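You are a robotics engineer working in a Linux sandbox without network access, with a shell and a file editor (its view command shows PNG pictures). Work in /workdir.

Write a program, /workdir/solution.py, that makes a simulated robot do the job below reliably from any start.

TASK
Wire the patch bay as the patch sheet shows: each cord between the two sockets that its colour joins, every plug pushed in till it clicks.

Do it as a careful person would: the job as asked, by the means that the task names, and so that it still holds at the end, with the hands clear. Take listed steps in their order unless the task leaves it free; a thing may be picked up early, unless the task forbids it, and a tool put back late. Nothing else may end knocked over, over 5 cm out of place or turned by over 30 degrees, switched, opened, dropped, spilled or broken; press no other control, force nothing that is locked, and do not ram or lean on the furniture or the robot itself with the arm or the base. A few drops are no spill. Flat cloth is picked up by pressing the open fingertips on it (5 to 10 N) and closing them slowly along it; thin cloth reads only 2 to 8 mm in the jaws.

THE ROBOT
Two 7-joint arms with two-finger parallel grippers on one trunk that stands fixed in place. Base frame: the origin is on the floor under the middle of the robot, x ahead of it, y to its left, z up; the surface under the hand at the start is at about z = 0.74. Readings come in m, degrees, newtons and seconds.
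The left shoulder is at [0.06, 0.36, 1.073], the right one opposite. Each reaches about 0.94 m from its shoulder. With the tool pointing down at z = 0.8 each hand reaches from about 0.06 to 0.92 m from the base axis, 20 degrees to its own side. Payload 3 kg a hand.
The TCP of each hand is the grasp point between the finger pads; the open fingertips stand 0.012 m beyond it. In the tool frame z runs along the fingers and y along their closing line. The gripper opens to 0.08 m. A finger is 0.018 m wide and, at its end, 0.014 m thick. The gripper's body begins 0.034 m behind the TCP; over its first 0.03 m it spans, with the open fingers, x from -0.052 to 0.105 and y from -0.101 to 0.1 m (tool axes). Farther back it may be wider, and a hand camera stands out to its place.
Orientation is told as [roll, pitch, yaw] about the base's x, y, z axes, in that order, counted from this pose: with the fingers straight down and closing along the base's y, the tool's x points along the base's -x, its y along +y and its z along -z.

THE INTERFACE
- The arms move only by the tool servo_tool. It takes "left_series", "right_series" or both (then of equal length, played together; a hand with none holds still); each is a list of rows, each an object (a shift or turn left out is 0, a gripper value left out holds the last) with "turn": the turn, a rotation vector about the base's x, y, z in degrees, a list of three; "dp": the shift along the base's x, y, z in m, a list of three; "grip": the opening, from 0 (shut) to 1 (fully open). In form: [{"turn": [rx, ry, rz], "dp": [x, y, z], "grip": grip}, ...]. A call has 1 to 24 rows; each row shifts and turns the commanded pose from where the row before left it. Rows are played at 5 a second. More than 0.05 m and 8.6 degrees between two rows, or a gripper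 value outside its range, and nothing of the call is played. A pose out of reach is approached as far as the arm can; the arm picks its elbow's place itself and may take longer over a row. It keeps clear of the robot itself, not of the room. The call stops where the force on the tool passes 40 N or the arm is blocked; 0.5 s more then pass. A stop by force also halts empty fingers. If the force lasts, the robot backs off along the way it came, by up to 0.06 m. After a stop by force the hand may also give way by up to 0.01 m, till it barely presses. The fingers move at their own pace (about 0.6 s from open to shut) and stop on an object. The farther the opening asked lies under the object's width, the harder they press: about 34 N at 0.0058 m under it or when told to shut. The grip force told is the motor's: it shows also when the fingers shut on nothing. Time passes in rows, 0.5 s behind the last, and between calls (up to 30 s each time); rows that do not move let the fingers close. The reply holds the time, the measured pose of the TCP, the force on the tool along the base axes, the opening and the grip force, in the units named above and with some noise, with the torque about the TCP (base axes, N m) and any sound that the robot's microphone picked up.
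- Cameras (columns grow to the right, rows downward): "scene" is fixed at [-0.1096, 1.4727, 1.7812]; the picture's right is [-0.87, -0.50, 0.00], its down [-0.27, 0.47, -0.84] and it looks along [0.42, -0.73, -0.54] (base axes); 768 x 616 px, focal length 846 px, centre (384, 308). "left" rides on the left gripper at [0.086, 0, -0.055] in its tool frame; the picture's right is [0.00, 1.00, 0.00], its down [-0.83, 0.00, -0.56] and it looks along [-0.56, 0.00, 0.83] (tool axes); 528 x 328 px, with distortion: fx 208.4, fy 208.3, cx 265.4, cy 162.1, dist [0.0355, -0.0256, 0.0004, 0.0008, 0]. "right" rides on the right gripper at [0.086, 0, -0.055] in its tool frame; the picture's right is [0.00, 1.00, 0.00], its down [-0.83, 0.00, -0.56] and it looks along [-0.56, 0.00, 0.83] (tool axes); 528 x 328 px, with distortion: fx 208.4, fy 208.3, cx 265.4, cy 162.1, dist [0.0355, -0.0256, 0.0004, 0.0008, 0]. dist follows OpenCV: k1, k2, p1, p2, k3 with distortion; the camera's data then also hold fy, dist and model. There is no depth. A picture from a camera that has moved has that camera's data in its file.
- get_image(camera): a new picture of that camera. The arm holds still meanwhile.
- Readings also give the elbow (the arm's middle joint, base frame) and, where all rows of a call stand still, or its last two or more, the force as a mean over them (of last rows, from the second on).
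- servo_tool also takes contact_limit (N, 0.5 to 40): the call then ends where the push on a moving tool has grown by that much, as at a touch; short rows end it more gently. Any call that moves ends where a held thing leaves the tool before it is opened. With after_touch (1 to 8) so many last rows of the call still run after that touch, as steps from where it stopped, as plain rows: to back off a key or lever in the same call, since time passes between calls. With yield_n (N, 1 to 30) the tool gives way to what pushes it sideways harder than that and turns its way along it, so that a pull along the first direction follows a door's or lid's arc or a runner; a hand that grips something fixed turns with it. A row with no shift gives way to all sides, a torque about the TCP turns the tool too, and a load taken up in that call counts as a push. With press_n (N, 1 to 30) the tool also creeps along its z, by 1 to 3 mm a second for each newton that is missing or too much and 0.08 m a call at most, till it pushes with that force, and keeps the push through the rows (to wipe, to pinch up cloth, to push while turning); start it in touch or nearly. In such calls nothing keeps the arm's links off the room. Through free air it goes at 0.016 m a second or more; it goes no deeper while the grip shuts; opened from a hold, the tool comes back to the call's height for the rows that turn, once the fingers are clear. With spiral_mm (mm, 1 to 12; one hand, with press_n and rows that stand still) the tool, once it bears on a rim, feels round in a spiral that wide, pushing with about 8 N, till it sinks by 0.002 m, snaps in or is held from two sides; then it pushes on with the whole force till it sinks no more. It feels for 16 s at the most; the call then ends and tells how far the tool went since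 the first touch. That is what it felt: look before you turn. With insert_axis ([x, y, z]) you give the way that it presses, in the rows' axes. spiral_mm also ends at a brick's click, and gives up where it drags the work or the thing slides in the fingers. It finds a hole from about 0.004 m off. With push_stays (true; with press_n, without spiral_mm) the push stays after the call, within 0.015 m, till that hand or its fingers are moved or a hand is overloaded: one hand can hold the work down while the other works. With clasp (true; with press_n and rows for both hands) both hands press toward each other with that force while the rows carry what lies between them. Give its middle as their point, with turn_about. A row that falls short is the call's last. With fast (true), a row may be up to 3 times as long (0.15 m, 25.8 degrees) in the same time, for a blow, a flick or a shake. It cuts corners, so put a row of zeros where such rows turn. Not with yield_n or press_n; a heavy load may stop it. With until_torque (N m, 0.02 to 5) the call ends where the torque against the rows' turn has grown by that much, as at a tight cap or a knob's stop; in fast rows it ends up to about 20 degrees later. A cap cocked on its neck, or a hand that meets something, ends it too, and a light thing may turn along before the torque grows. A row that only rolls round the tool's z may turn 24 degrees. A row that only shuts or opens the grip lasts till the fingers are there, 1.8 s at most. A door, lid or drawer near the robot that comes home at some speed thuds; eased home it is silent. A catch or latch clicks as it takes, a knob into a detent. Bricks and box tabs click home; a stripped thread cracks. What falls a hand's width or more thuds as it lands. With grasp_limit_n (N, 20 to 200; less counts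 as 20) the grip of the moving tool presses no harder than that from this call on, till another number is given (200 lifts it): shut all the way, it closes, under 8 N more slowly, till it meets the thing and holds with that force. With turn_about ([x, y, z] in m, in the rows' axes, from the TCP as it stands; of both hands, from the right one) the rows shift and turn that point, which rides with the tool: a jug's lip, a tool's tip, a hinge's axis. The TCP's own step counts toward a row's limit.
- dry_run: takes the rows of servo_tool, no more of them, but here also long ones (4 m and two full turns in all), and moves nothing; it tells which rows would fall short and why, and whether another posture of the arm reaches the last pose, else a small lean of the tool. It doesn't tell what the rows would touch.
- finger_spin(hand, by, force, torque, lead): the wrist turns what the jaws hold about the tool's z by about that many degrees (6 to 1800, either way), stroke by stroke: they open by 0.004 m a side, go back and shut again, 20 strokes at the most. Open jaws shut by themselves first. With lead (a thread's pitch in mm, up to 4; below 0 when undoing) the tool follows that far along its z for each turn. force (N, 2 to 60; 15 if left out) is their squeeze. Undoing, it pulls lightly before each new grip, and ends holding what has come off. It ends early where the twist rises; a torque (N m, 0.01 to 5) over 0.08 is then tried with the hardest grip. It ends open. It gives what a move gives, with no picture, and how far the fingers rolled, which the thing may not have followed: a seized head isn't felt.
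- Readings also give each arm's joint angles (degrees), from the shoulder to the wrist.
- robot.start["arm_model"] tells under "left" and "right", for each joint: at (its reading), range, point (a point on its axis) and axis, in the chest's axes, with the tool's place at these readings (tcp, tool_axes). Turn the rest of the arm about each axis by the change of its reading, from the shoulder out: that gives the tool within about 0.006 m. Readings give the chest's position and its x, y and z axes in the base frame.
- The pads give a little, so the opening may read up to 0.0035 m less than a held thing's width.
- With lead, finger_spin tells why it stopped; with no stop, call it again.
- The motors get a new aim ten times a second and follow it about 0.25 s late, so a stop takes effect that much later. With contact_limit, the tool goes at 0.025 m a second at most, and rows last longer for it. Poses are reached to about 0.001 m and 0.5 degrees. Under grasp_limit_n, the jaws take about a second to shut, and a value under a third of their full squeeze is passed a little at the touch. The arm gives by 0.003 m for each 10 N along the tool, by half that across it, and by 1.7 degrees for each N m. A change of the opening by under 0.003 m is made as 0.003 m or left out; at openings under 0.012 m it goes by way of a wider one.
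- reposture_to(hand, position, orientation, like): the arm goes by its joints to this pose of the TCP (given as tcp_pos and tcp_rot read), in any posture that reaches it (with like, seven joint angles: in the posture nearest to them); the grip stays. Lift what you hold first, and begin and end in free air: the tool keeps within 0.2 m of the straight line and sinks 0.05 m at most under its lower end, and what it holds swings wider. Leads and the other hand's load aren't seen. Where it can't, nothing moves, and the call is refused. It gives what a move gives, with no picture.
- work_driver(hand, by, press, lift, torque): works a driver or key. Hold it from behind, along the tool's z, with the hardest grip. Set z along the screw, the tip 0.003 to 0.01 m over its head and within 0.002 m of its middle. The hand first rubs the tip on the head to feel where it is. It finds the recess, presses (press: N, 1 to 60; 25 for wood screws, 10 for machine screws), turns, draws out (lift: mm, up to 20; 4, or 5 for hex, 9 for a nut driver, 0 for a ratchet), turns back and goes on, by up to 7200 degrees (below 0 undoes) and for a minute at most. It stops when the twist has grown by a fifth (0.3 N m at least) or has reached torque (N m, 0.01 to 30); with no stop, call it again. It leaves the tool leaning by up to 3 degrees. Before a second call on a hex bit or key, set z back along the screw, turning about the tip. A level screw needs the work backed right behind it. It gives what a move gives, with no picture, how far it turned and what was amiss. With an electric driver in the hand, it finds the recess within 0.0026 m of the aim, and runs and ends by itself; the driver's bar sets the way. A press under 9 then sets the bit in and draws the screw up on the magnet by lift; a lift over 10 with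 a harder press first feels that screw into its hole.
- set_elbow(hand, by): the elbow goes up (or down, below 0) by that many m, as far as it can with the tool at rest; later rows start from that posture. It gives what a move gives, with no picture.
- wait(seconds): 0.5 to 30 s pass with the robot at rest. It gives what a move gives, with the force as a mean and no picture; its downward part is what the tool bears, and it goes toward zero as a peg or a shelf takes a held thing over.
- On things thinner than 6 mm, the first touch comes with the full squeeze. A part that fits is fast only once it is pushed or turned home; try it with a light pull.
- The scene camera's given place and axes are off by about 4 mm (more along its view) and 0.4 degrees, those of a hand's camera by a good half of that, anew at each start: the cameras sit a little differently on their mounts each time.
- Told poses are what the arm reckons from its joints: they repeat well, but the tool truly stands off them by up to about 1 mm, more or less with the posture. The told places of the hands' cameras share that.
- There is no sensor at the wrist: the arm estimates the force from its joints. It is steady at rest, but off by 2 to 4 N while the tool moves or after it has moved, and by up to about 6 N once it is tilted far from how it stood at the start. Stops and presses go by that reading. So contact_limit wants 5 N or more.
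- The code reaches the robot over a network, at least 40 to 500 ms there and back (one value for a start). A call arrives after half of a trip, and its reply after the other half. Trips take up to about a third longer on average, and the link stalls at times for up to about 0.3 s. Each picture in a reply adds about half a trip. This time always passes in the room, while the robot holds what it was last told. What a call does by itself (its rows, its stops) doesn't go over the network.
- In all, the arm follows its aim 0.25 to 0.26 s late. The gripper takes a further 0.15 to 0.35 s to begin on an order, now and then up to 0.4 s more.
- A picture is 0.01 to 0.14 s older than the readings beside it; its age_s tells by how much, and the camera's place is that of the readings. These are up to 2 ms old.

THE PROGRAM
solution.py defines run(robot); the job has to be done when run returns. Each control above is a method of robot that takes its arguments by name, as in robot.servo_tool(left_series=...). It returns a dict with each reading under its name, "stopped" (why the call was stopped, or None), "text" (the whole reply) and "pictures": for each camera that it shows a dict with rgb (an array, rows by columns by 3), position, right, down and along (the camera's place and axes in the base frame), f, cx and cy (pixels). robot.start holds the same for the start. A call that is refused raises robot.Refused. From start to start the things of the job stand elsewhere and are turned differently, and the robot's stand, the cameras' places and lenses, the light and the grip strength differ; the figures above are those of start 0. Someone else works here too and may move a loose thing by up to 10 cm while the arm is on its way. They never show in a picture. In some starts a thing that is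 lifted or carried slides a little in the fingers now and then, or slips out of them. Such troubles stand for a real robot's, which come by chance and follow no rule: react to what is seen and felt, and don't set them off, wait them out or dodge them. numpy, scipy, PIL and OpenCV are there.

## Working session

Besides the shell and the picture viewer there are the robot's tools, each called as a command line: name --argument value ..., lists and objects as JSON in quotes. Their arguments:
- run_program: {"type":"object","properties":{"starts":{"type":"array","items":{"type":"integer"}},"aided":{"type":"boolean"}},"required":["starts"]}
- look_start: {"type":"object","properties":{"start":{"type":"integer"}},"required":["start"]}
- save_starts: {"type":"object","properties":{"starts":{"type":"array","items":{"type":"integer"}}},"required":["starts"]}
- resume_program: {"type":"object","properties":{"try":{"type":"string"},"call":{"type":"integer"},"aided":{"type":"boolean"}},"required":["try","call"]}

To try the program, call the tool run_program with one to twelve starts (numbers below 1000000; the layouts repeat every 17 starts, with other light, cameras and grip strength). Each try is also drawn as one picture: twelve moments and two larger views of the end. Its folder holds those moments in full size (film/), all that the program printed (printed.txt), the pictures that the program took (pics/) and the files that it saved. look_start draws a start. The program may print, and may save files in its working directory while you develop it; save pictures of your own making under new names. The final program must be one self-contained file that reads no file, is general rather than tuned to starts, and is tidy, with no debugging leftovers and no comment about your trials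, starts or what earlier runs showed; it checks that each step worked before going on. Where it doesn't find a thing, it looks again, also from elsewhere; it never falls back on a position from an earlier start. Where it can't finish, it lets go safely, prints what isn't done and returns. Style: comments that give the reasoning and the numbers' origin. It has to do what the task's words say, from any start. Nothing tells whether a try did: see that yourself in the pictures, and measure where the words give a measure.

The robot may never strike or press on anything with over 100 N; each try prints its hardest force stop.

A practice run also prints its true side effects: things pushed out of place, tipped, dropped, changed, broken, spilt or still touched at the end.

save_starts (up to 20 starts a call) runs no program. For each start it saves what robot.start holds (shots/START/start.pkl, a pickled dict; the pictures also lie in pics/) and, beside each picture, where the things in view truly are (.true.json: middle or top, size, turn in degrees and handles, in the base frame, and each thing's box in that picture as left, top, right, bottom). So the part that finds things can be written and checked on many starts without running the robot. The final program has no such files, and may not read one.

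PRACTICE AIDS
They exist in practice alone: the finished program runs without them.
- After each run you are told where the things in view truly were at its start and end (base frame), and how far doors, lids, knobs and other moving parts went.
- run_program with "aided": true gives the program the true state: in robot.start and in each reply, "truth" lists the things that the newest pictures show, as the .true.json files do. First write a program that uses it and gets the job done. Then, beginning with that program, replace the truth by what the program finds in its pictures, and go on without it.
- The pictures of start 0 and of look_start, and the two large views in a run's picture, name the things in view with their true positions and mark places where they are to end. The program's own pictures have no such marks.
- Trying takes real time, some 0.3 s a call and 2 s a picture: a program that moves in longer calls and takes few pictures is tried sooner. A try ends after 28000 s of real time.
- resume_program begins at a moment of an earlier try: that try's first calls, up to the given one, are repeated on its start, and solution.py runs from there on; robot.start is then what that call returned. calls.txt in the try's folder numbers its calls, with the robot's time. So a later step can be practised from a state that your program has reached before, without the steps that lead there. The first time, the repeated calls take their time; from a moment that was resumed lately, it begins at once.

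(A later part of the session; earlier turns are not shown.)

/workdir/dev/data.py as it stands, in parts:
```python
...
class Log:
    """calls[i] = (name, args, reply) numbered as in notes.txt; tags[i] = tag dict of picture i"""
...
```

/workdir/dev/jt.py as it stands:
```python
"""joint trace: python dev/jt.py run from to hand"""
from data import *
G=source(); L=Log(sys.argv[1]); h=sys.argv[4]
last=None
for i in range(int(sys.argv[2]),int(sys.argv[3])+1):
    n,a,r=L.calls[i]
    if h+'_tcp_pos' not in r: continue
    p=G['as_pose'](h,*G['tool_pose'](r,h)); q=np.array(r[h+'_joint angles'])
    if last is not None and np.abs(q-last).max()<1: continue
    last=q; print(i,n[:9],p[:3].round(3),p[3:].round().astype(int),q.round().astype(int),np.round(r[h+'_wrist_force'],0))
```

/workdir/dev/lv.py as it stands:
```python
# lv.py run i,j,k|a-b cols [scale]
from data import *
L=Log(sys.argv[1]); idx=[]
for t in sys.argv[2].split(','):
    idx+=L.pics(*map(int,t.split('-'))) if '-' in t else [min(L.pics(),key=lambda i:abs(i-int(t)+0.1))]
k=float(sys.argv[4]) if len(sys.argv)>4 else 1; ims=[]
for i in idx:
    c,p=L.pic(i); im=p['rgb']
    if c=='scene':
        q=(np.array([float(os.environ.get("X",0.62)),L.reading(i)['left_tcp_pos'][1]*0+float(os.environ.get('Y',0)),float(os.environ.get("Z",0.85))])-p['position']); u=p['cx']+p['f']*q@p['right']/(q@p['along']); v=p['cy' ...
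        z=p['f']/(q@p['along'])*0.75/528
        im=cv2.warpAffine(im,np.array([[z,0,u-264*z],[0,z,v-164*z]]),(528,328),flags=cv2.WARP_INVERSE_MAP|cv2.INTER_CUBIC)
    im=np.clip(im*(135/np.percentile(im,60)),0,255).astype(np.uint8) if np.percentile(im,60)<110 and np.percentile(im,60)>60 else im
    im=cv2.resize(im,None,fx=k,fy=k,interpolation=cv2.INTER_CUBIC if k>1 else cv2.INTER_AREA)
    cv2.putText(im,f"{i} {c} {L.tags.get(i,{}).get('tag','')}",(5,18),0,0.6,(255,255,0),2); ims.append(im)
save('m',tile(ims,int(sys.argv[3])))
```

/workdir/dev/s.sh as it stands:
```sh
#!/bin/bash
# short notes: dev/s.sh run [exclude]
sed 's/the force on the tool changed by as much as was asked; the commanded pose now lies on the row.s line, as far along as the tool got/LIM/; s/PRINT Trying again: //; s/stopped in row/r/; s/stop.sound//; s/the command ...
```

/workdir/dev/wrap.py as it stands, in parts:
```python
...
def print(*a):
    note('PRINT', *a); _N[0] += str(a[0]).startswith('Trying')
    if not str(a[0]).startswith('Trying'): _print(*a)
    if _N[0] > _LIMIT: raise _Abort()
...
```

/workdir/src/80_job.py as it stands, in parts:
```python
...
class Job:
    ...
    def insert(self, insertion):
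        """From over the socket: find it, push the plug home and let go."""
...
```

run_program --starts '[52,53,55,56,57,58,59,61,63,64,65,66]'

```text
start 52: the program ran to its end; ended at 1448 s after 510 calls; force stops 0; side effects: none; picture: runs/023_start52/film.png
truly, at the start (base frame, m): green patch cord middle [0.592, 0.328, 0.743]; green cord plug middle [0.476, 0.275, 0.747], turned 106.0 degrees; green cord plug middle [0.465, 0.316, 0.747], turned -76.0 degrees; red patch cord middle [0.773, 0.409, 0.743]; red cord plug middle [0.645, 0.417, 0.747], turned -104.0 degrees; red cord plug middle [0.655, 0.458, 0.747], turned 77.0 degrees; white patch cord middle [0.747, 0.565, 0.743]; white cord plug middle [0.621, 0.542, 0.747], turned 92.0 degrees; white cord plug middle [0.621, 0.584, 0.747], turned -90.0 degrees; blue patch cord middle [0.588, -0.091, 0.744]; blue cord plug middle [0.512, -0.072, 0.747], turned -66.0 degrees; blue cord plug middle [0.494, -0.034, 0.747], turned 115.0 degrees; orange patch cord middle [0.635, -0.228, 0.743]; orange cord plug middle [0.515, -0.179, 0.747], turned 56.0 degrees; orange cord plug middle [0.541, -0.144, 0.747], turned 63.0 degrees; yellow patch cord middle [0.668, -0.215, 0.746]
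truly, at the end (base frame, m): green patch cord middle [0.695, 0.051, 0.902]; green cord plug middle [0.632, 0.035, 0.796], turned 59.0 degrees; green cord plug middle [0.688, 0.121, 0.796], turned -123.0 degrees; red patch cord middle [0.64, 0.212, 0.917]; red cord plug middle [0.688, 0.25, 0.795], turned -123.0 degrees; red cord plug middle [0.632, 0.164, 0.796], turned 82.0 degrees; white patch cord middle [0.716, -0.027, 0.875]; white cord plug middle [0.632, -0.051, 0.796], turned 3.0 degrees; white cord plug middle [0.688, 0.035, 0.796], turned -143.0 degrees; blue patch cord middle [0.649, 0.096, 0.825]; blue cord plug middle [0.688, 0.078, 0.796], turned -44.0 degrees; blue cord plug middle [0.632, 0.207, 0.796], turned 154.0 degrees; orange patch cord middle [0.683, 0.023, 0.912]; orange cord plug middle [0.688, -0.051, 0.796], turned 116.0 degrees; orange cord plug middle [0.632, 0.078, 0.796], turned -75.0 degrees; yellow patch cord middle [0.663, 0.198, 0.913]
All cords are wired.

start 53: the program ran to its end; ended at 1065 s after 427 calls; force stops 0; side effects: none; picture: runs/023_start53/film.png
truly, at the start (base frame, m): green patch cord middle [0.558, 0.333, 0.745]; green cord plug middle [0.434, 0.291, 0.747], turned 100.0 degrees; green cord plug middle [0.435, 0.332, 0.747], turned 100.0 degrees; red patch cord middle [0.656, 0.411, 0.752]; red cord plug middle [0.53, 0.4, 0.747], turned -83.0 degrees; red cord plug middle [0.536, 0.443, 0.747], turned -107.0 degrees; white patch cord middle [0.516, 0.396, 0.745]; white cord plug middle [0.39, 0.412, 0.747], turned -105.0 degrees; white cord plug middle [0.402, 0.453, 0.747], turned -107.0 degrees; blue patch cord middle [0.51, -0.158, 0.743]; blue cord plug middle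 [0.384, -0.14, 0.747], turned -108.0 degrees; blue cord plug middle [0.396, -0.1, 0.747], turned 73.0 degrees; orange patch cord middle [0.604, -0.231, 0.743]; orange cord plug middle [0.493, -0.294, 0.747], turned -70.0 degrees; orange cord plug middle [0.478, -0.255, 0.747], turned 111.0 degrees; yellow patch cord middle [0.751, -0.37, 0.743]
truly, at the end (base frame, m): green patch cord middle [0.592, 0.049, 0.912]; green cord plug middle [0.638, 0.071, 0.796], turned -100.0 degrees; green cord plug middle [0.582, -0.015, 0.796], turned 58.0 degrees; red patch cord middle [0.589, 0.173, 0.915]; red cord plug middle [0.638, 0.2, 0.796], turned -109.0 degrees; red cord plug middle [0.582, 0.114, 0.796], turned 78.0 degrees; white patch cord middle [0.663, -0.078, 0.851]; white cord plug middle [0.582, -0.101, 0.796], turned 13.0 degrees; white cord plug middle [0.638, -0.015, 0.796], turned 164.0 degrees; blue patch cord middle [0.592, 0.074, 0.906]; blue cord plug middle [0.582, 0.157, 0.796], turned 23.0 degrees; blue cord plug middle [0.638, 0.028, 0.796], turned 158.0 degrees; orange patch cord middle [0.613, -0.032, 0.917]; orange cord plug middle [0.638, -0.101, 0.796], turned 94.0 degrees; orange cord plug middle [0.582, 0.028, 0.795], turned -59.0 degrees; yellow patch cord middle [0.625, 0.184, 0.919]
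All cords are wired.

start 55: the program ran to its end; ended at 1176 s after 428 calls; force stops 0; side effects: none; picture: runs/023_start55/film.png
truly, at the start (base frame, m): green patch cord middle [0.56, 0.218, 0.745]; green cord plug middle [0.455, 0.142, 0.747], turned -72.0 degrees; green cord plug middle [0.442, 0.182, 0.747], turned -73.0 degrees; red patch cord middle [0.582, 0.274, 0.743]; red cord plug middle [0.457, 0.303, 0.747], turned -114.0 degrees; red cord plug middle [0.474, 0.342, 0.747], turned 68.0 degrees; white patch cord middle [0.557, 0.501, 0.743]; white cord plug middle [0.456, 0.423, 0.747], turned 119.0 degrees; white cord plug middle [0.436, 0.46, 0.747], turned -63.0 degrees; blue patch cord middle [0.551, -0.217, 0.743]; blue cord plug middle [0.432, -0.232, 0.747], turned -79.0 degrees; blue cord plug middle [0.424, -0.191, 0.747], turned 101.0 degrees; orange patch cord middle [0.573, -0.319, 0.743]; orange cord plug middle [0.451, -0.355, 0.747], turned -83.0 degrees; orange cord plug middle [0.446, -0.313, 0.747], turned 98.0 degrees; yellow patch cord middle [0.568, -0.485, 0.743]
truly, at the end (base frame, m): green patch cord middle [0.595, 0.005, 0.904]; green cord plug middle [0.638, 0.021, 0.796], turned 178.0 degrees; green cord plug middle [0.582, -0.065, 0.796], turned -11.0 degrees; red patch cord middle [0.582, 0.116, 0.913]; red cord plug middle [0.638, 0.15, 0.795], turned -123.0 degrees; red cord plug middle [0.582, 0.064, 0.796], turned 95.0 degrees; white patch cord middle [0.664, -0.128, 0.853]; white cord plug middle [0.582, -0.151, 0.796], turned 25.0 degrees; white cord plug middle [0.638, -0.065, 0.796], turned 164.0 degrees; blue patch cord middle [0.588, 0.036, 0.905]; blue cord plug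 middle [0.582, 0.107, 0.796], turned 5.0 degrees; blue cord plug middle [0.638, -0.022, 0.796], turned 167.0 degrees; orange patch cord middle [0.628, -0.074, 0.913]; orange cord plug middle [0.638, -0.151, 0.796], turned 122.0 degrees; orange cord plug middle [0.582, -0.022, 0.796], turned -81.0 degrees; yellow patch cord middle [0.601, 0.072, 0.89]
All cords are wired.

start 56: the program ran to its end; ended at 1047 s after 419 calls; force stops 0; side effects: none; picture: runs/023_start56/film.png
truly, at the start (base frame, m): green patch cord middle [0.627, 0.272, 0.743]; green cord plug middle [0.503, 0.24, 0.747], turned 96.0 degrees; green cord plug middle [0.499, 0.282, 0.747], turned -85.0 degrees; red patch cord middle [0.69, 0.328, 0.743]; red cord plug middle [0.562, 0.326, 0.747], turned -99.0 degrees; red cord plug middle [0.568, 0.367, 0.747], turned 82.0 degrees; white patch cord middle [0.582, 0.409, 0.743]; white cord plug middle [0.466, 0.351, 0.747], turned 96.0 degrees; white cord plug middle [0.462, 0.393, 0.747], turned -84.0 degrees; blue patch cord middle [0.561, -0.221, 0.744]; blue cord plug middle [0.437, -0.252, 0.747], turned 95.0 degrees; blue cord plug middle [0.434, -0.21, 0.747], turned 95.0 degrees; orange patch cord middle [0.625, -0.304, 0.743]; orange cord plug middle [0.508, -0.355, 0.747], turned -76.0 degrees; orange cord plug middle [0.498, -0.314, 0.747], turned 105.0 degrees; yellow patch cord middle [0.597, -0.404, 0.743]
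truly, at the end (base frame, m): green patch cord middle [0.641, -0.018, 0.917]; green cord plug middle [0.688, 0.021, 0.795], turned -103.0 degrees; green cord plug middle [0.632, -0.065, 0.796], turned 63.0 degrees; red patch cord middle [0.642, 0.116, 0.916]; red cord plug middle [0.688, 0.15, 0.796], turned -95.0 degrees; red cord plug middle [0.632, 0.064, 0.796], turned 82.0 degrees; white patch cord middle [0.695, -0.124, 0.901]; white cord plug middle [0.632, -0.151, 0.796], turned 25.0 degrees; white cord plug middle [0.688, -0.065, 0.796], turned -172.0 degrees; blue patch cord middle [0.703, 0.07, 0.892]; blue cord plug middle [0.688, -0.022, 0.796], turned 142.0 degrees; blue cord plug middle [0.632, 0.107, 0.796], turned 33.0 degrees; orange patch cord middle [0.631, -0.094, 0.91]; orange cord plug middle [0.632, -0.022, 0.796], turned -86.0 degrees; orange cord plug middle [0.688, -0.151, 0.796], turned 111.0 degrees; yellow patch cord middle [0.672, 0.133, 0.919]
All cords are wired.

start 57: the program ran to its end; ended at 1129 s after 427 calls; force stops 0; side effects: none; picture: runs/023_start57/film.png
truly, at the start (base frame, m): green patch cord middle [0.536, 0.275, 0.743]; green cord plug middle [0.43, 0.207, 0.747], turned 118.0 degrees; green cord plug middle [0.411, 0.244, 0.747], turned -63.0 degrees; red patch cord middle [0.732, 0.34, 0.743]; red cord plug middle [0.605, 0.327, 0.747], turned -94.0 degrees; red cord plug middle [0.608, 0.369, 0.747], turned 87.0 degrees; white patch cord middle [0.567, 0.421, 0.743]; white cord plug middle [0.464, 0.346, 0.747], turned 117.0 degrees; white cord plug middle [0.445, 0.383, 0.747], turned -64.0 degrees; blue patch cord middle [0.499, -0.163, 0.743]; blue cord plug middle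 [0.405, -0.157, 0.747], turned -68.0 degrees; blue cord plug middle [0.389, -0.118, 0.747], turned 112.0 degrees; orange patch cord middle [0.59, -0.401, 0.743]; orange cord plug middle [0.466, -0.37, 0.747], turned -114.0 degrees; orange cord plug middle [0.482, -0.332, 0.747], turned 67.0 degrees; yellow patch cord middle [0.723, -0.461, 0.743]
truly, at the end (base frame, m): green patch cord middle [0.657, -0.014, 0.876]; green cord plug middle [0.582, -0.064, 0.796], turned -11.0 degrees; green cord plug middle [0.638, 0.021, 0.795], turned -159.0 degrees; red patch cord middle [0.587, 0.114, 0.916]; red cord plug middle [0.638, 0.15, 0.796], turned -123.0 degrees; red cord plug middle [0.582, 0.065, 0.796], turned 83.0 degrees; white patch cord middle [0.641, -0.128, 0.905]; white cord plug middle [0.582, -0.151, 0.796], turned 5.0 degrees; white cord plug middle [0.638, -0.065, 0.796], turned 164.0 degrees; blue patch cord middle [0.656, 0.041, 0.883]; blue cord plug middle [0.638, -0.022, 0.796], turned 135.0 degrees; blue cord plug middle [0.582, 0.107, 0.795], turned 22.0 degrees; orange patch cord middle [0.583, -0.103, 0.91]; orange cord plug middle [0.582, -0.022, 0.796], turned -82.0 degrees; orange cord plug middle [0.638, -0.151, 0.796], turned 123.0 degrees; yellow patch cord middle [0.613, 0.098, 0.913]
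All cords are wired.

start 58: the program crashed; ended at 87 s after 50 calls; force stops 0; side effects: pb green cord is still touched; picture: runs/023_start58/film.png
truly, at the start (base frame, m): green patch cord middle [0.663, 0.37, 0.743]; green cord plug middle [0.537, 0.348, 0.747], turned 6.0 degrees; green cord plug middle [0.537, 0.389, 0.748], turned -96.0 degrees; red patch cord middle [0.54, 0.352, 0.744]; red cord plug middle [0.416, 0.383, 0.747], turned -113.0 degrees; red cord plug middle [0.432, 0.422, 0.747], turned -113.0 degrees; white patch cord middle [0.581, 0.559, 0.743]; white cord plug middle [0.457, 0.527, 0.747], turned 96.0 degrees; white cord plug middle [0.454, 0.569, 0.747], turned -86.0 degrees; blue patch cord middle [0.672, -0.19, 0.743]; blue cord plug middle [0.545, -0.188, 0.747], turned 85.0 degrees; blue cord plug middle [0.551, -0.147, 0.747], turned 78.0 degrees; orange patch cord middle [0.712, -0.262, 0.743]; orange cord plug middle [0.582, -0.269, 0.747], turned 91.0 degrees; orange cord plug middle [0.591, -0.234, 0.747], turned -96.0 degrees; yellow patch cord middle [0.516, -0.277, 0.743]
truly, at the end (base frame, m): green patch cord middle [0.462, 0.103, 1.015]; green cord plug middle [0.455, 0.109, 0.801], turned 18.0 degrees; green cord plug middle [0.46, 0.2, 1.154], turned -4.0 degrees; red patch cord middle [0.541, 0.354, 0.744]; red cord plug middle [0.417, 0.383, 0.747], turned -110.0 degrees; red cord plug middle [0.432, 0.422, 0.747], turned -113.0 degrees; white patch cord middle [0.581, 0.559, 0.743]; white cord plug middle [0.457, 0.527, 0.747], turned 96.0 degrees; white cord plug middle [0.454, 0.569, 0.747], turned -86.0 degrees; blue patch cord middle [0.672, -0.19, 0.743]; blue cord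 plug middle [0.545, -0.188, 0.747], turned 85.0 degrees; blue cord plug middle [0.551, -0.147, 0.747], turned 78.0 degrees; orange patch cord middle [0.712, -0.262, 0.743]; orange cord plug middle [0.582, -0.269, 0.747], turned 91.0 degrees; orange cord plug middle [0.591, -0.234, 0.747], turned -96.0 degrees; yellow patch cord middle [0.516, -0.277, 0.743]
Traceback (most recent call last):
  File "solution.py", line 1832, in wire
    self.advance()
    ~~~~~~~~~~~~^^
  File "solution.py", line 1798, in advance
    return self.take_hanging() if self.hangings < 4 else self.let_go(*plans)
           ~~~~~~~~~~~~~~~~~^^
  File "solution.py", line 1536, in take_hanging
    plug, cord = self.find_hanging(hand)
                 ~~~~~~~~~~~~~~~~~^^^^^^
  File "solution.py", line 1526, in find_hanging
    raise Setback(f"the {self.colour} plug was not seen hanging still")
<run_path>.Setback: the green plug was not seen hanging still

During handling of the above exception, another exception occurred:

Traceback (most recent call last):
  File "solution.py", line 1907, in run
    try: _run(_R[0])
         ~~~~^^^^^^^
  File "solution.py", line 1849, in run
    job.wire()
    ~~~~~~~~^^
  File "solution.py", line 1836, in wire
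    self.recover()
    ~~~~~~~~~~~~^^
  File "solution.py", line 1813, in recover
    rig.set_opening(hand, max(rig.width(hand), OPENINGS[0]))
    ~~~~~~~~~~~~~~~^^^^^^^^^^^^^^^^^^^^^^^^^^^^^^^^^^^^^^^^^
  File "solution.py", line 1180, in set_opening
    self.call("servo_tool", **{hand + "_series": [{"grip": opening / FULL_OPENING}]})
    ~~~~~~~~~^^^^^^^^^^^^^^^^^^^^^^^^^^^^^^^^^^^^^^^^^^^^^^^^^^^^^^^^^^^^^^^^^^^^^^^^
  File "solution.py", line 1102, in call
    self.reading = getattr(self.robot, control)(**arguments)
                   ~~~~~~~~~~~~~~~~~~~~~~~~~~~~^^^^^^^^^^^^^
  File "solution.py", line 1892, in call
    r = s.last = getattr(s.robot, name)(**k); _LOG.append(name); s.t = r.get('time', s.t)
                 ~~~~~~~~~~~~~~~~~~~~~~^^^^^
Refused: 1.00125 is not a number from 0 to 1

start 59: the program ran to its end; ended at 1260 s after 497 calls; force stops 0; side effects: none; picture: runs/023_start59/film.png
truly, at the start (base frame, m): green patch cord middle [0.675, 0.143, 0.743]; green cord plug middle [0.552, 0.106, 0.747], turned 98.0 degrees; green cord plug middle [0.547, 0.148, 0.747], turned -84.0 degrees; red patch cord middle [0.572, 0.177, 0.743]; red cord plug middle [0.446, 0.149, 0.747], turned -95.0 degrees; red cord plug middle [0.449, 0.191, 0.747], turned 85.0 degrees; white patch cord middle [0.649, 0.365, 0.743]; white cord plug middle [0.538, 0.302, 0.747], turned 111.0 degrees; white cord plug middle [0.524, 0.341, 0.747], turned -71.0 degrees; blue patch cord middle [0.569, -0.27, 0.744]; blue cord plug middle [0.492, -0.271, 0.747], turned -53.0 degrees; blue cord plug middle [0.467, -0.238, 0.747], turned 127.0 degrees; orange patch cord middle [0.595, -0.398, 0.743]; orange cord plug middle [0.47, -0.424, 0.747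], turned -88.0 degrees; orange cord plug middle [0.468, -0.382, 0.747], turned 93.0 degrees; yellow patch cord middle [0.605, -0.579, 0.743]
truly, at the end (base frame, m): green patch cord middle [0.708, -0.119, 0.818]; green cord plug middle [0.632, -0.164, 0.796], turned 77.0 degrees; green cord plug middle [0.688, -0.079, 0.796], turned -100.0 degrees; red patch cord middle [0.69, -0.01, 0.908]; red cord plug middle [0.632, -0.035, 0.796], turned 72.0 degrees; red cord plug middle [0.688, 0.05, 0.796], turned -102.0 degrees; white patch cord middle [0.69, -0.226, 0.908]; white cord plug middle [0.632, -0.251, 0.796], turned 8.0 degrees; white cord plug middle [0.688, -0.165, 0.796], turned 178.0 degrees; blue patch cord middle [0.712, -0.056, 0.843]; blue cord plug middle [0.688, -0.122, 0.796], turned 139.0 degrees; blue cord plug middle [0.632, 0.007, 0.796], turned 5.0 degrees; orange patch cord middle [0.632, -0.203, 0.909]; orange cord plug middle [0.632, -0.122, 0.796], turned -83.0 degrees; orange cord plug middle [0.688, -0.251, 0.796], turned 102.0 degrees; yellow patch cord middle [0.661, -0.005, 0.912]
All cords are wired.

start 61: the program ran to its end; ended at 1633 s after 783 calls; force stops 1, the hardest at 40 N; side effects: none; picture: runs/023_start61/film.png
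truly, at the start (base frame, m): green patch cord middle [0.552, 0.133, 0.743]; green cord plug middle [0.438, 0.073, 0.747], turned -100.0 degrees; green cord plug middle [0.437, 0.115, 0.747], turned -89.0 degrees; red patch cord middle [0.792, 0.329, 0.743]; red cord plug middle [0.669, 0.295, 0.747], turned -84.0 degrees; red cord plug middle [0.665, 0.336, 0.747], turned 97.0 degrees; white patch cord middle [0.696, 0.401, 0.743]; white cord plug middle [0.568, 0.401, 0.747], turned 81.0 degrees; white cord plug middle [0.575, 0.442, 0.747], turned -100.0 degrees; blue patch cord middle [0.693, -0.324, 0.744]; blue cord plug middle [0.561, -0.323, 0.747], turned 83.0 degrees; blue cord plug middle [0.577, -0.284, 0.747], turned 84.0 degrees; orange patch cord middle [0.716, -0.375, 0.744]; orange cord plug middle [0.597, -0.424, 0.747], turned 104.0 degrees; orange cord plug middle [0.59, -0.385, 0.747], turned 101.0 degrees; yellow patch cord middle [0.556, -0.372, 0.743]
truly, at the end (base frame, m): green patch cord middle [0.65, -0.038, 0.84]; green cord plug middle [0.688, -0.029, 0.796], turned -138.0 degrees; green cord plug middle [0.632, -0.115, 0.796], turned -22.0 degrees; red patch cord middle [0.687, 0.036, 0.911]; red cord plug middle [0.632, 0.014, 0.796], turned 69.0 degrees; red cord plug middle [0.688, 0.1, 0.796], turned -103.0 degrees; white patch cord middle [0.695, -0.179, 0.906]; white cord plug middle [0.632, -0.201, 0.796], turned 27.0 degrees; white cord plug middle [0.688, -0.115, 0.796], turned -136.0 degrees; blue patch cord middle [0.637, -0.002, 0.826]; blue cord plug middle [0.688, -0.072, 0.796], turned -125.0 degrees; blue cord plug middle [0.632, 0.057, 0.796], turned -67.0 degrees; orange patch cord middle [0.579, -0.242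, 0.774]; orange cord plug middle [0.506, -0.34, 0.747], turned 152.0 degrees; orange cord plug middle [0.493, -0.32, 0.748], turned 163.0 degrees; yellow patch cord middle [0.662, 0.042, 0.91]
aborted

start 63: the program ran to its end; ended at 1105 s after 452 calls; force stops 0; side effects: none; picture: runs/023_start63/film.png
truly, at the start (base frame, m): green patch cord middle [0.548, 0.333, 0.743]; green cord plug middle [0.418, 0.342, 0.747], turned 68.0 degrees; green cord plug middle [0.436, 0.38, 0.747], turned -116.0 degrees; red patch cord middle [0.675, 0.441, 0.743]; red cord plug middle [0.547, 0.434, 0.747], turned -97.0 degrees; red cord plug middle [0.552, 0.476, 0.747], turned 84.0 degrees; white patch cord middle [0.72, 0.64, 0.743]; white cord plug middle [0.619, 0.563, 0.747], turned 118.0 degrees; white cord plug middle [0.599, 0.6, 0.747], turned -63.0 degrees; blue patch cord middle [0.557, -0.115, 0.743]; blue cord plug middle [0.442, -0.069, 0.747], turned -114.0 degrees; blue cord plug middle [0.459, -0.031, 0.747], turned 67.0 degrees; orange patch cord middle [0.711, -0.264, 0.743]; orange cord plug middle [0.584, -0.277, 0.747], turned -94.0 degrees; orange cord plug middle [0.586, -0.235, 0.747], turned 87.0 degrees; yellow patch cord middle [0.667, -0.371, 0.743]
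truly, at the end (base frame, m): green patch cord middle [0.624, 0.093, 0.914]; green cord plug middle [0.582, 0.036, 0.796], turned 70.0 degrees; green cord plug middle [0.638, 0.121, 0.796], turned -122.0 degrees; red patch cord middle [0.592, 0.219, 0.917]; red cord plug middle [0.638, 0.25, 0.796], turned -123.0 degrees; red cord plug middle [0.582, 0.165, 0.796], turned 81.0 degrees; white patch cord middle [0.641, -0.027, 0.906]; white cord plug middle [0.582, -0.051, 0.796], turned 5.0 degrees; white cord plug middle [0.638, 0.036, 0.796], turned 166.0 degrees; blue patch cord middle [0.592, 0.123, 0.906]; blue cord plug middle [0.582, 0.207, 0.796], turned 3.0 degrees; blue cord plug middle [0.638, 0.078, 0.796], turned 165.0 degrees; orange patch cord middle [0.583, -0.003, 0.909]; orange cord plug middle [0.582, 0.078, 0.796], turned -75.0 degrees; orange cord plug middle [0.638, -0.05, 0.796], turned 103.0 degrees; yellow patch cord middle [0.62, 0.232, 0.92]
All cords are wired.

start 64: the program ran to its end; ended at 1131 s after 677 calls; force stops 1, the hardest at 40 N; side effects: pb green a on the floor; pb green b on the floor; picture: runs/023_start64/film.png
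truly, at the start (base frame, m): green patch cord middle [0.51, 0.327, 0.743]; green cord plug middle [0.396, 0.284, 0.747], turned 93.0 degrees; green cord plug middle [0.41, 0.324, 0.747], turned 72.0 degrees; red patch cord middle [0.753, 0.504, 0.743]; red cord plug middle [0.626, 0.486, 0.747], turned -92.0 degrees; red cord plug middle [0.627, 0.528, 0.747], turned 89.0 degrees; white patch cord middle [0.681, 0.6, 0.743]; white cord plug middle [0.554, 0.586, 0.747], turned 87.0 degrees; white cord plug middle [0.557, 0.628, 0.747], turned -94.0 degrees; blue patch cord middle [0.609, -0.092, 0.746]; blue cord plug middle [0.491, -0.063, 0.747], turned -105.0 degrees; blue cord plug middle [0.5, -0.022, 0.747], turned -110.0 degrees; orange patch cord middle [0.544, -0.114, 0.744]; orange cord plug middle [0.434, -0.176, 0.747], turned 82.0 degrees; orange cord plug middle [0.419, -0.141, 0.747], turned 112.0 degrees; yellow patch cord middle [0.486, -0.191, 0.745]
truly, at the end (base frame, m): green patch cord middle [0.089, 0.667, 0.004]; red patch cord middle [0.753, 0.504, 0.743]; red cord plug middle [0.626, 0.486, 0.747], turned -92.0 degrees; red cord plug middle [0.627, 0.528, 0.747], turned 89.0 degrees; white patch cord middle [0.681, 0.6, 0.743]; white cord plug middle [0.554, 0.586, 0.747], turned 87.0 degrees; white cord plug middle [0.557, 0.628, 0.747], turned -94.0 degrees; blue patch cord middle [0.609, -0.092, 0.746]; blue cord plug middle [0.491, -0.063, 0.747], turned -105.0 degrees; blue cord plug middle [0.5, -0.022, 0.747], turned -110.0 degrees; orange patch cord middle [0.544, -0.114, 0.744]; orange cord plug middle [0.434, -0.176, 0.747], turned 82.0 degrees; orange cord plug middle [0.419, -0.141, 0.747], turned 112.0 degrees; yellow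 patch cord middle [0.486, -0.191, 0.745]; yellow cord plug middle [0.397, -0.285, 0.747], turned -53.0 degrees; yellow cord plug middle [0.374, -0.25, 0.747], turned -54.0 degrees
aborted

start 65: the program ran to its end; ended at 1209 s after 512 calls; force stops 0; side effects: none; picture: runs/023_start65/film.png
truly, at the start (base frame, m): green patch cord middle [0.642, 0.283, 0.743]; green cord plug middle [0.554, 0.191, 0.747], turned 129.0 degrees; green cord plug middle [0.53, 0.223, 0.747], turned 126.0 degrees; red patch cord middle [0.547, 0.269, 0.744]; red cord plug middle [0.429, 0.221, 0.747], turned 102.0 degrees; red cord plug middle [0.419, 0.262, 0.747], turned 102.0 degrees; white patch cord middle [0.511, 0.422, 0.743]; white cord plug middle [0.404, 0.352, 0.747], turned 115.0 degrees; white cord plug middle [0.387, 0.39, 0.747], turned -67.0 degrees; blue patch cord middle [0.575, -0.258, 0.744]; blue cord plug middle [0.474, -0.241, 0.747], turned -78.0 degrees; blue cord plug middle [0.466, -0.2, 0.747], turned 101.0 degrees; orange patch cord middle [0.698, -0.395, 0.743]; orange cord plug middle [0.572, -0.416, 0.747], turned -90.0 degrees; orange cord plug middle [0.571, -0.374, 0.747], turned 91.0 degrees; yellow patch cord middle [0.494, -0.472, 0.743]
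truly, at the end (base frame, m): green patch cord middle [0.652, -0.067, 0.839]; green cord plug middle [0.582, -0.115, 0.796], turned 52.0 degrees; green cord plug middle [0.638, -0.028, 0.796], turned 174.0 degrees; red patch cord middle [0.61, 0.054, 0.919]; red cord plug middle [0.582, 0.015, 0.796], turned 111.0 degrees; red cord plug middle [0.638, 0.1, 0.796], turned -113.0 degrees; white patch cord middle [0.643, -0.175, 0.904]; white cord plug middle [0.582, -0.201, 0.796], turned 24.0 degrees; white cord plug middle [0.638, -0.115, 0.796], turned 158.0 degrees; blue patch cord middle [0.648, -0.001, 0.856]; blue cord plug middle [0.582, 0.057, 0.796], turned 178.0 degrees; blue cord plug middle [0.638, -0.072, 0.796], turned -37.0 degrees; orange patch cord middle [0.585, -0.148, 0.912]; orange cord plug middle [0.582, -0.072, 0.796], turned -97.0 degrees; orange cord plug middle [0.638, -0.201, 0.796], turned 123.0 degrees; yellow patch cord middle [0.616, 0.037, 0.906]
All cords are wired.

start 66: the program ran to its end; ended at 1386 s after 564 calls; force stops 0; side effects: none; picture: runs/023_start66/film.png
truly, at the start (base frame, m): green patch cord middle [0.618, 0.265, 0.744]; green cord plug middle [0.489, 0.277, 0.747], turned 63.0 degrees; green cord plug middle [0.51, 0.314, 0.747], turned -119.0 degrees; red patch cord middle [0.662, 0.393, 0.743]; red cord plug middle [0.534, 0.387, 0.747], turned -98.0 degrees; red cord plug middle [0.539, 0.429, 0.747], turned 84.0 degrees; white patch cord middle [0.517, 0.523, 0.743]; white cord plug middle [0.403, 0.466, 0.747], turned 108.0 degrees; white cord plug middle [0.39, 0.506, 0.747], turned -74.0 degrees; blue patch cord middle [0.523, -0.133, 0.743]; blue cord plug middle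 [0.423, -0.129, 0.747], turned -69.0 degrees; blue cord plug middle [0.408, -0.09, 0.747], turned 111.0 degrees; orange patch cord middle [0.743, -0.319, 0.743]; orange cord plug middle [0.617, -0.341, 0.747], turned -90.0 degrees; orange cord plug middle [0.617, -0.299, 0.747], turned 91.0 degrees; yellow patch cord middle [0.606, -0.386, 0.743]
truly, at the end (base frame, m): green patch cord middle [0.653, 0.032, 0.838]; green cord plug middle [0.582, -0.014, 0.796], turned 87.0 degrees; green cord plug middle [0.638, 0.071, 0.796], turned -164.0 degrees; red patch cord middle [0.59, 0.175, 0.915]; red cord plug middle [0.638, 0.2, 0.796], turned -125.0 degrees; red cord plug middle [0.582, 0.115, 0.796], turned 96.0 degrees; white patch cord middle [0.666, -0.077, 0.879]; white cord plug middle [0.582, -0.101, 0.796], turned 4.0 degrees; white cord plug middle [0.638, -0.015, 0.796], turned -134.0 degrees; blue patch cord middle [0.642, 0.124, 0.888]; blue cord plug middle [0.582, 0.157, 0.796], turned -139.0 degrees; blue cord plug middle [0.638, 0.028, 0.796], turned -26.0 degrees; orange patch cord middle [0.632, -0.028, 0.913]; orange cord plug middle [0.638, -0.101, 0.796], turned 121.0 degrees; orange cord plug middle [0.582, 0.028, 0.796], turned -80.0 degrees; yellow patch cord middle [0.625, 0.195, 0.917]
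All cords are wired.
```

```bash
cd /workdir; W=160 dev/s.sh 023_start64 | head -50; echo; grep -h hanging runs/023_start58/notes.txt | cut -c1-200
```

```text
#30 t48 pick green (0.881, 0.88) [0.405 0.281 0.747] right [159.8 -16.0 0] -74 0.028 1.2 False False
#50 t87 take left [44.4 45.1 13.8] -66 0.020 5.92
#57 t101 the green plug slipped out of the left hand.
#60 t111    r 1 (left hand): the force on the tool passed its limit at 40 N (the readings are from after the stop);  thud, thud
#62 t116    None thud, thud
#64 t120 the green plug slipped out of the right hand.
#123 t220 no loose green plug was found.
#179 t306 no loose green plug was found.
#234 t400 no loose green plug was found.
#289 t491 no loose green plug was found.
#344 t586 no loose green plug was found.
#400 t675 no loose green plug was found.
#455 t767 no loose green plug was found.
#511 t861 no loose green plug was found.
#566 t953 no loose green plug was found.
#621 t1042 no loose green plug was found.
#676 t1131 no loose green plug was found.
#676 t1131 real 1399 s

#49 t87 hanging (([-6.3 21.0 7.5], [0.0119 0.0396 -0.9991], 0.804))
#49 t87 hanging (([-4.5 42.6 -5.5], [0.0153 0.0729 -0.9972], 0.666))
#49 t87 PRINT Trying again: the green plug was not seen hanging still.
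    return self.take_hanging() if self.hangings < 4 else self.let_go(*plans)
  File "solution.py", line 1536, in take_hanging
    plug, cord = self.find_hanging(hand)
  File "solution.py", line 1526, in find_hanging
    raise Setback(f"the {self.colour} plug was not seen hanging still")
<run_path>.Setback: the green plug was not seen hanging still
```

```bash
cd /workdir && W=160 dev/s.sh 023_start61 "peck|grip|close|hanging \(|push 0.*snap|ease" | tail -48
```

```text
#101 t217    r 7 (right hand): the force on the tool passed its limit at 40 N (the readings are from after the stop);  None
#101 t217 down [-0.001 0 -0 0.196 0.100 0.200]
#114 t241 take left [-163.7 72.2 1.3] -74 0.029 1.98
#145 t314 take right [-90.6 60.3 -17.5] -66 0.018 2.37
#158 t365 plan blue (0, 4) right -60 -66 True 2.13
#175 t408 plan blue (1, 1) left -165 -74 False 1.6
#194 t446 pick white (0.906, 0.884) [0.577 0.399 0.747] left [-189.7 -24.0 0] -66 0.028 0.452 False False
#215 t486 the white plug was not seen hanging still.
#235 t540 take right [-97.0 69.4 -7.6] -66 0.020 2.98
#247 t590 plan white (0, 5) right -67.5 -66 True 2.02
#256 t604 push 0 0.004 (-1.9, -1, 1.1) r 17 (right hand): LIM 
#261 t612 push 1 -0.002 (-3.3, -1.1, 7.8) r 18 (right hand): LIM snap
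#268 t644 plan white (1, 7) left -165 -65.9 False 0.874
#297 t695 pick yellow (0.773, 0.745) [0.435 -0.379 0.747] right [171.7 -24.0 0] -66 0.028 0.675 False False
#316 t732 take left [97.7 65.2 8.5] -66 0.018 3.13
#329 t781 plan yellow (0, 1) left 75 -66 True 2.07
#354 t838 plan yellow (1, 0) right 158 -65.9 False 1.24
#368 t871 pick red (0.733, 0.692) [0.674 0.338 0.747] left [-173.8 -24.0 0] -66 0.028 0.165 False False
#389 t912 take right [157.8 73.7 -7.5] -74 0.031 2.42
#402 t962 plan red (0, 0) left 67.5 -66 False 0.304
#422 t1009 plan red (1, 2) right 188 -74 False 2.18
#440 t1046 pick orange (0.648) [0.499 -0.315 0.747] right [36.0 20.0 -0] 70 0.028 6.93 False False
#444 t1053    r 6 (right hand): LIM None
#444 t1053 down [0.001 0 0.013 0.102 -0.100 -0.300]
#444 t1053 the fingers met something on their way to the orange plug.
#456 t1073 pick orange (0.623) [0.501 -0.322 0.791] left [50.3 17.2 -12.6] 110 0.028 6.3 False False
#464 t1089 the left hand missed the orange plug.
#490 t1136 pick orange (0.643) [0.511 -0.333 0.747] right [238.6 -16.0 -0] -74 0.028 6.47 False False
#490 t1136 stray right [0.629 -0.326 1.0 -0.100 27.8 -0.100] ([0.517 -0.323 1.0 238.6 -16.0 -0], [0.517 -0.323 0.809 238.6 -16.0 -0]) [-5.4 24.1 10.0 89.1 -1.9 
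#490 t1136 the right arm's joints would throw it off its way.
#555 t1239 pick orange (0.562) [0.535 -0.284 0.755] right [-76.4 18.9 -0] 110 0.028 7.49 False False
#558 t1247 the orange plug is no longer where it was.
#568 t1266 pick orange (0.624) [0.505 -0.318 0.792] left [45.0 41.6 -15.0] 90 0.028 9.05 False False
#572 t1276 the orange plug is no longer where it was.
#615 t1344 pick orange (0.628) [0.501 -0.332 0.793] right [225.2 -47.6 18.9] -74 0.028 8.17 False False
#618 t1353 the orange plug is no longer where it was.
#629 t1376 pick orange (0.634) [0.509 -0.314 0.790] left [50.7 26.8 -11.6] 110 0.028 14.3 False False
#633 t1386 the orange plug is no longer where it was.
#661 t1435 pick orange (0.596) [0.508 -0.302 0.791] right [20.6 34.9 10.6] 110 0.028 12.4 False False
#663 t1439 there is no room to take the orange plug.
#673 t1456 pick orange (0.616) [0.510 -0.313 0.791] right [44.4 48.0 -15.0] 90 0.028 19.6 False False
#675 t1461 the orange plug is no longer where it was.
#741 t1558 pick orange (0.56) [0.535 -0.284 0.754] right [-77.7 38.6 -0] 90 0.028 12.5 False False
#744 t1565 the orange plug is no longer where it was.
#754 t1585 there is no room to take a orange plug.
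#781 t1630 pick orange (0.595) [0.508 -0.302 0.791] right [20.4 35.3 10.5] 110 0.028 20.4 False False
#783 t1633 there is no room to take the orange plug.
#783 t1633 real 2509 s
```

```bash
cd /workdir && python dev/jt.py 023_start64 50 68 left; python dev/jt.py 023_start64 50 68 right; sed -n 5,14p runs/023_start64/notes.txt | cut -c1-200; X=0.45 Y=0.08 Z=0.98 python dev/lv.py 023_start64 44-60 3 && ls runs/023_start64/film
```

```text
50 servo_too [0.39  0.246 0.87 ] [-55   0   0] [ 21  -9  -2 165   0  23 -36] [-1. -1.  0.]
51 servo_too [0.39  0.245 0.871] [45 10  0] [ 14  -7   4 161  18  32  47] [-1. -1. -1.]
52 servo_too [0.446 0.082 0.851] [44 45 14] [ 16  26   9 120  32  71  42] [-1.  1.  0.]
53 servo_too [0.385 0.045 0.827] [44 45 13] [ 19  25  12 128  37  62  42] [-1.  3.  3.]
57 servo_too [0.45  0.095 0.9  ] [75 66  0] [  3  14  12 139  77  67  29] [-0.  2.  1.]
58 servo_too [0.45  0.095 0.98 ] [75 25  0] [ 79 -11 -51 144  25  40  84] [-1.  1. -2.]
59 servo_too [0.419 0.319 0.979] [-87 -53  -1] [ 60 -81 -89 158 -36  53 -69] [  1. -24.   3.]
60 servo_too [0.419 0.334 0.979] [-91 -57   0] [ 60 -82 -90 155 -31  58 -76] [-1.  2.  1.]
61 servo_too [0.418 0.334 1.03 ] [-91 -15   0] [ 62 -61 -61 153 -39  67 -57] [ 0.  0. -1.]
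62 servo_too [0.361 0.55  1.151] [0 0 0] [ 24 -53 -41 140 -31  86  -1] [-0. -1. -2.]
63 reposture [0.36  0.55  1.151] [0 0 0] [-13 -39 -16 142 -10  76 -22] [-1.  0.  1.]
50 servo_too [0.349 0.001 1.17 ] [215  -6   0] [  42  -14    8  118    3   81 -166] [-1.  0. -2.]
57 servo_too [0.34  0.005 1.15 ] [215  -6   0] [  42  -14    9  122    4   78 -165] [-1. -0. -0.]
59 servo_too [0.338 0.013 1.149] [216  -5  -1] [  42  -14    9  121    4   78 -166] [ 3. 26. -6.]
64 servo_too [0.336 0.048 1.2  ] [178  -6   0] [  39  -10   13  110    8   84 -127] [ 1. -0. -2.]
65 servo_too [ 0.42  -0.196  0.98 ] [ 94 -62   0] [  20  -11  -18  154   69   66 -140] [-0.  2. -2.]
66 servo_too [ 0.421 -0.196  1.03 ] [ 94 -15   0] [ 13 -26   6 152  22  51 -89] [ 2.  1. -2.]
67 servo_too [ 0.358 -0.55   1.15 ] [0 0 0] [-33 -37   1 142   1  76 -33] [-0. -0.  0.]
68 reposture [ 0.358 -0.55   1.151] [0 0 1] [-13 -39 -16 141 -10  77 -23] [ 1.  1. -0.]
#50 t87 hanging (([-36.0 16.8 7.2], [0.3381 0.0895 -0.9368], 0.862))
#50 t87 take left [44.4 45.1 13.8] -66 0.0202 5.92
#55 t96 grip 0.0129
#57 t101 PRINT Trying again: the green plug slipped out of the left hand.
#60 t111   stop/sound stopped in row 1 (left hand): the force on the tool passed its limit at 40 N (the readings are from after the stop); the commanded pose is now the measured one thud, thud
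#62 t116   stop/sound None thud, thud
#64 t120 PRINT Trying again: the green plug slipped out of the right hand.
#123 t220 PRINT Trying again: no loose green plug was found.
#179 t306 PRINT Trying again: no loose green plug was found.
#234 t400 PRINT Trying again: no loose green plug was found.
00_0s.png
01_48s.png
02_90s.png
03_146s.png
04_233s.png
05_306s.png
06_468s.png
07_586s.png
08_713s.png
09_852s.png
10_953s.png
11_1131s.png
```

View /workdir/v/m.png

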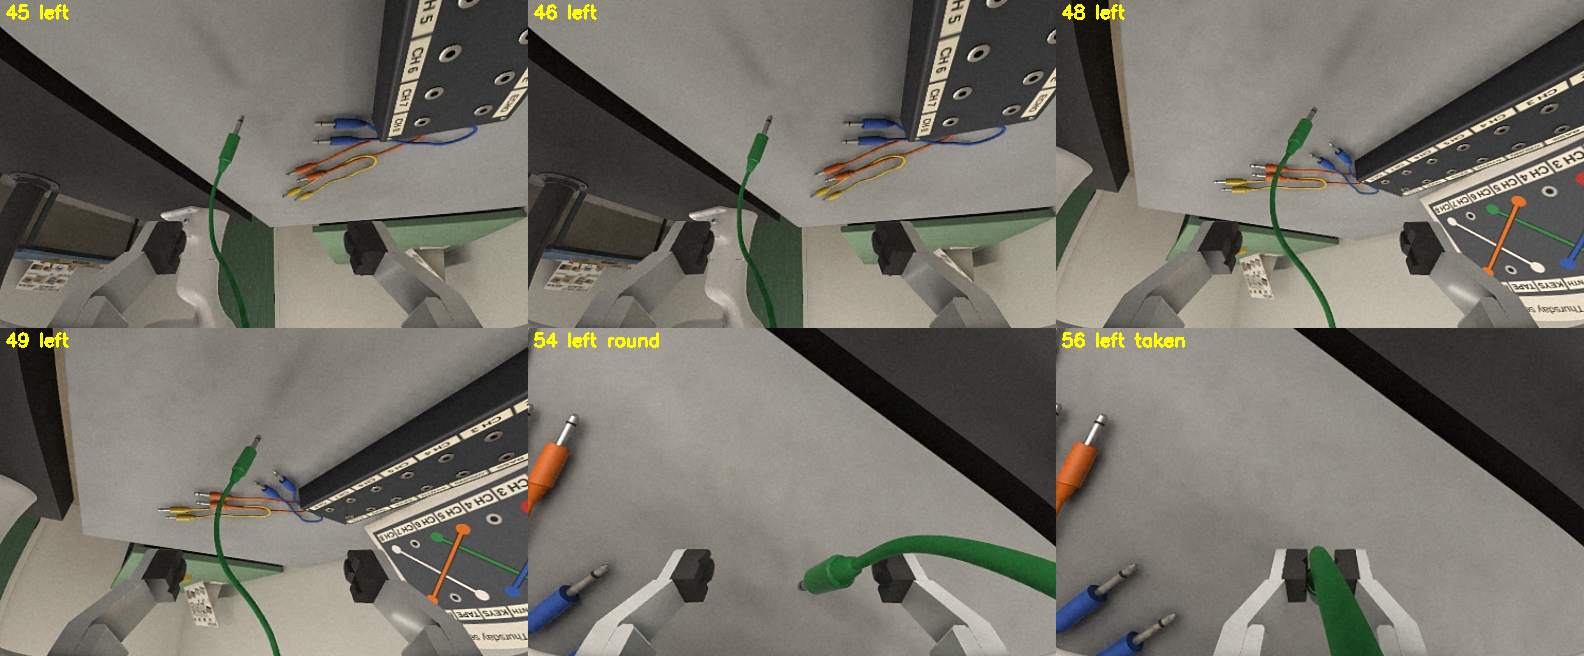

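```bash
cd /workdir && python - <<'EOF'
import sys; sys.path.insert(0,'dev')
from data import *
L=Log('023_start64')
for i in range(53,65):
    n,k,r=L.calls[i]
    if 'left_tcp_pos' in r: print(i,n,{a:len(b) if isinstance(b,list) else b for a,b in k.items()},r['time'],r['left_gripper_width'],r['left_finger_force'],r['right_gripper_width'],r['right_finger_force'],r['left_wrist_force'],r['right_wrist_force'],r.get('heard'))
EOF
python -c "
import cv2,numpy as np
ims=[cv2.imread('runs/023_start64/film/'+f) for f in ['02_90s.png','03_146s.png']]
cv2.imwrite('v/m.png',cv2.resize(np.hstack(ims),None,fx=1.2,fy=1.2))"
```

```text
53 servo_tool {'left_series': 8} 94.2 0.0801 0.0 0.0129 30.3 [-0.9, 2.6, 2.7] [-0.4, 0.6, -1.3] None
55 servo_tool {'left_series': 1} 95.8 0.0129 29.8 0.0129 30.6 [-0.9, 2.5, 2.9] [-0.1, 0.2, -1.2] None
57 servo_tool {'left_series': 8, 'right_series': 8, 'contact_limit': 20} 101.1 0.0083 30.6 0.0129 29.8 [-0.3, 2.3, 0.8] [-0.6, -0.1, -0.1] None
58 servo_tool {'left_series': 6} 104.4 0.0083 30.4 0.0129 29.7 [-1.3, 1.1, -1.8] [0.8, 2.0, -0.8] None
59 servo_tool {'left_series': 24} 109.8 0.0799 0.0 0.0148 29.9 [0.7, -24.1, 3.3] [2.8, 26.1, -6.4] None
60 servo_tool {'left_series': 1} 110.8 0.0799 0.1 0.0 21.8 [-0.7, 2.3, 0.6] [-0.9, -0.4, -0.9] thud, thud
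61 servo_tool {'left_series': 6} 112.5 0.0799 0.0 0.0 21.8 [0.2, 0.1, -0.6] [0.8, -0.3, 0.6] None
62 servo_tool {'left_series': 12} 115.5 0.0799 0.1 0.0 21.9 [-0.4, -1.4, -1.5] [-0.2, 0.7, -1.1] thud, thud
63 reposture_to {'hand': 'left', 'position': 3, 'orientation': 3, 'like': 7} 117.3 0.0799 0.1 0.0 21.5 [-0.6, 0.3, 1.0] [-0.1, 0.3, -0.2] None
64 servo_tool {'right_series': 9} 119.7 0.0799 0.1 0.0 21.4 [0.3, -0.2, 0.3] [0.7, -0.5, -1.6] None
```

View /workdir/v/m.png

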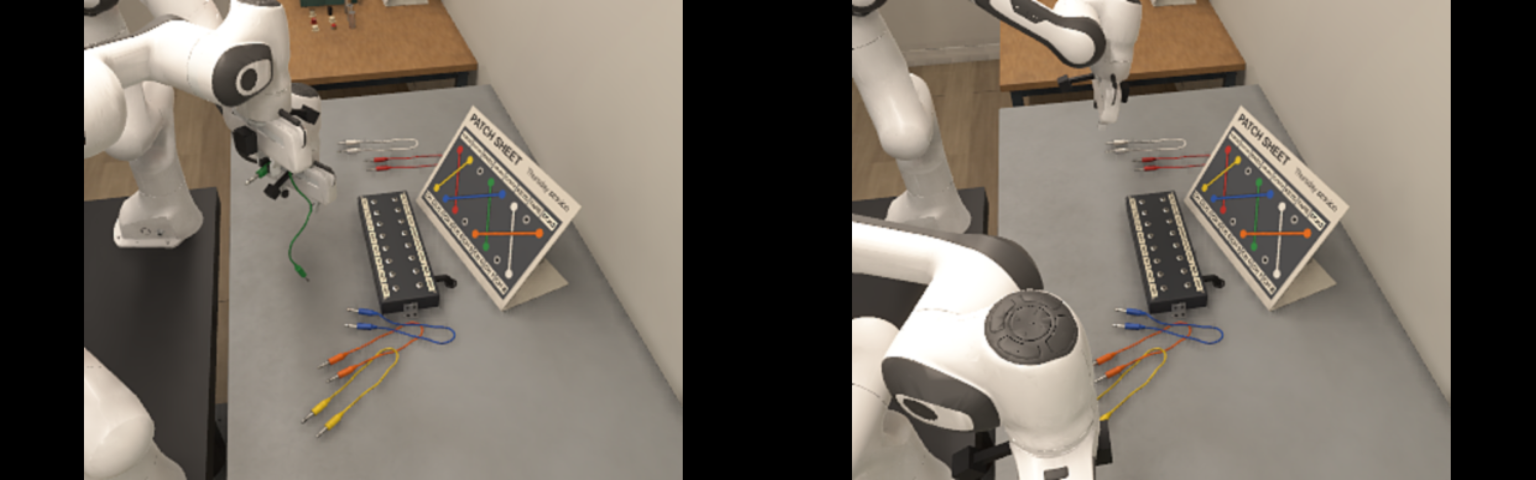

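```bash
cd /workdir && X=0.55 Y=-0.3 Z=0.76 python dev/lv.py 023_start61 430-466 4 0.75; W=160 dev/s.sh 023_start61 "peck|hanging \(" | grep -A3 -E "^#(9[0-9]|440|456)" | head -20
```

```text
#97 t208 pick blue (0.799, 0.794) [0.571 -0.324 0.747] right [-7.5 -20.0 -0] 110 0.021 14.8 False True
#99 t214 close 0.739 [0.951 1.3 0] 1.07
#101 t217    r 7 (right hand): the force on the tool passed its limit at 40 N (the readings are from after the stop);  None
#101 t217 down [-0.001 0 -0 0.196 0.100 0.200]
#102 t218 grip 0.012
--
#440 t1046 pick orange (0.648) [0.499 -0.315 0.747] right [36.0 20.0 -0] 70 0.028 6.93 False False
#442 t1050 close 0.555 [1.7 1.5 0] 0.722
#444 t1053    r 6 (right hand): LIM None
#444 t1053 down [0.001 0 0.013 0.102 -0.100 -0.300]
--
#456 t1073 pick orange (0.623) [0.501 -0.322 0.791] left [50.3 17.2 -12.6] 110 0.028 6.3 False False
#460 t1084 close 0.479 [-2.1 -8.4 0] 11.3
#463 t1089 grip 0
#464 t1089 the left hand missed the orange plug.
```

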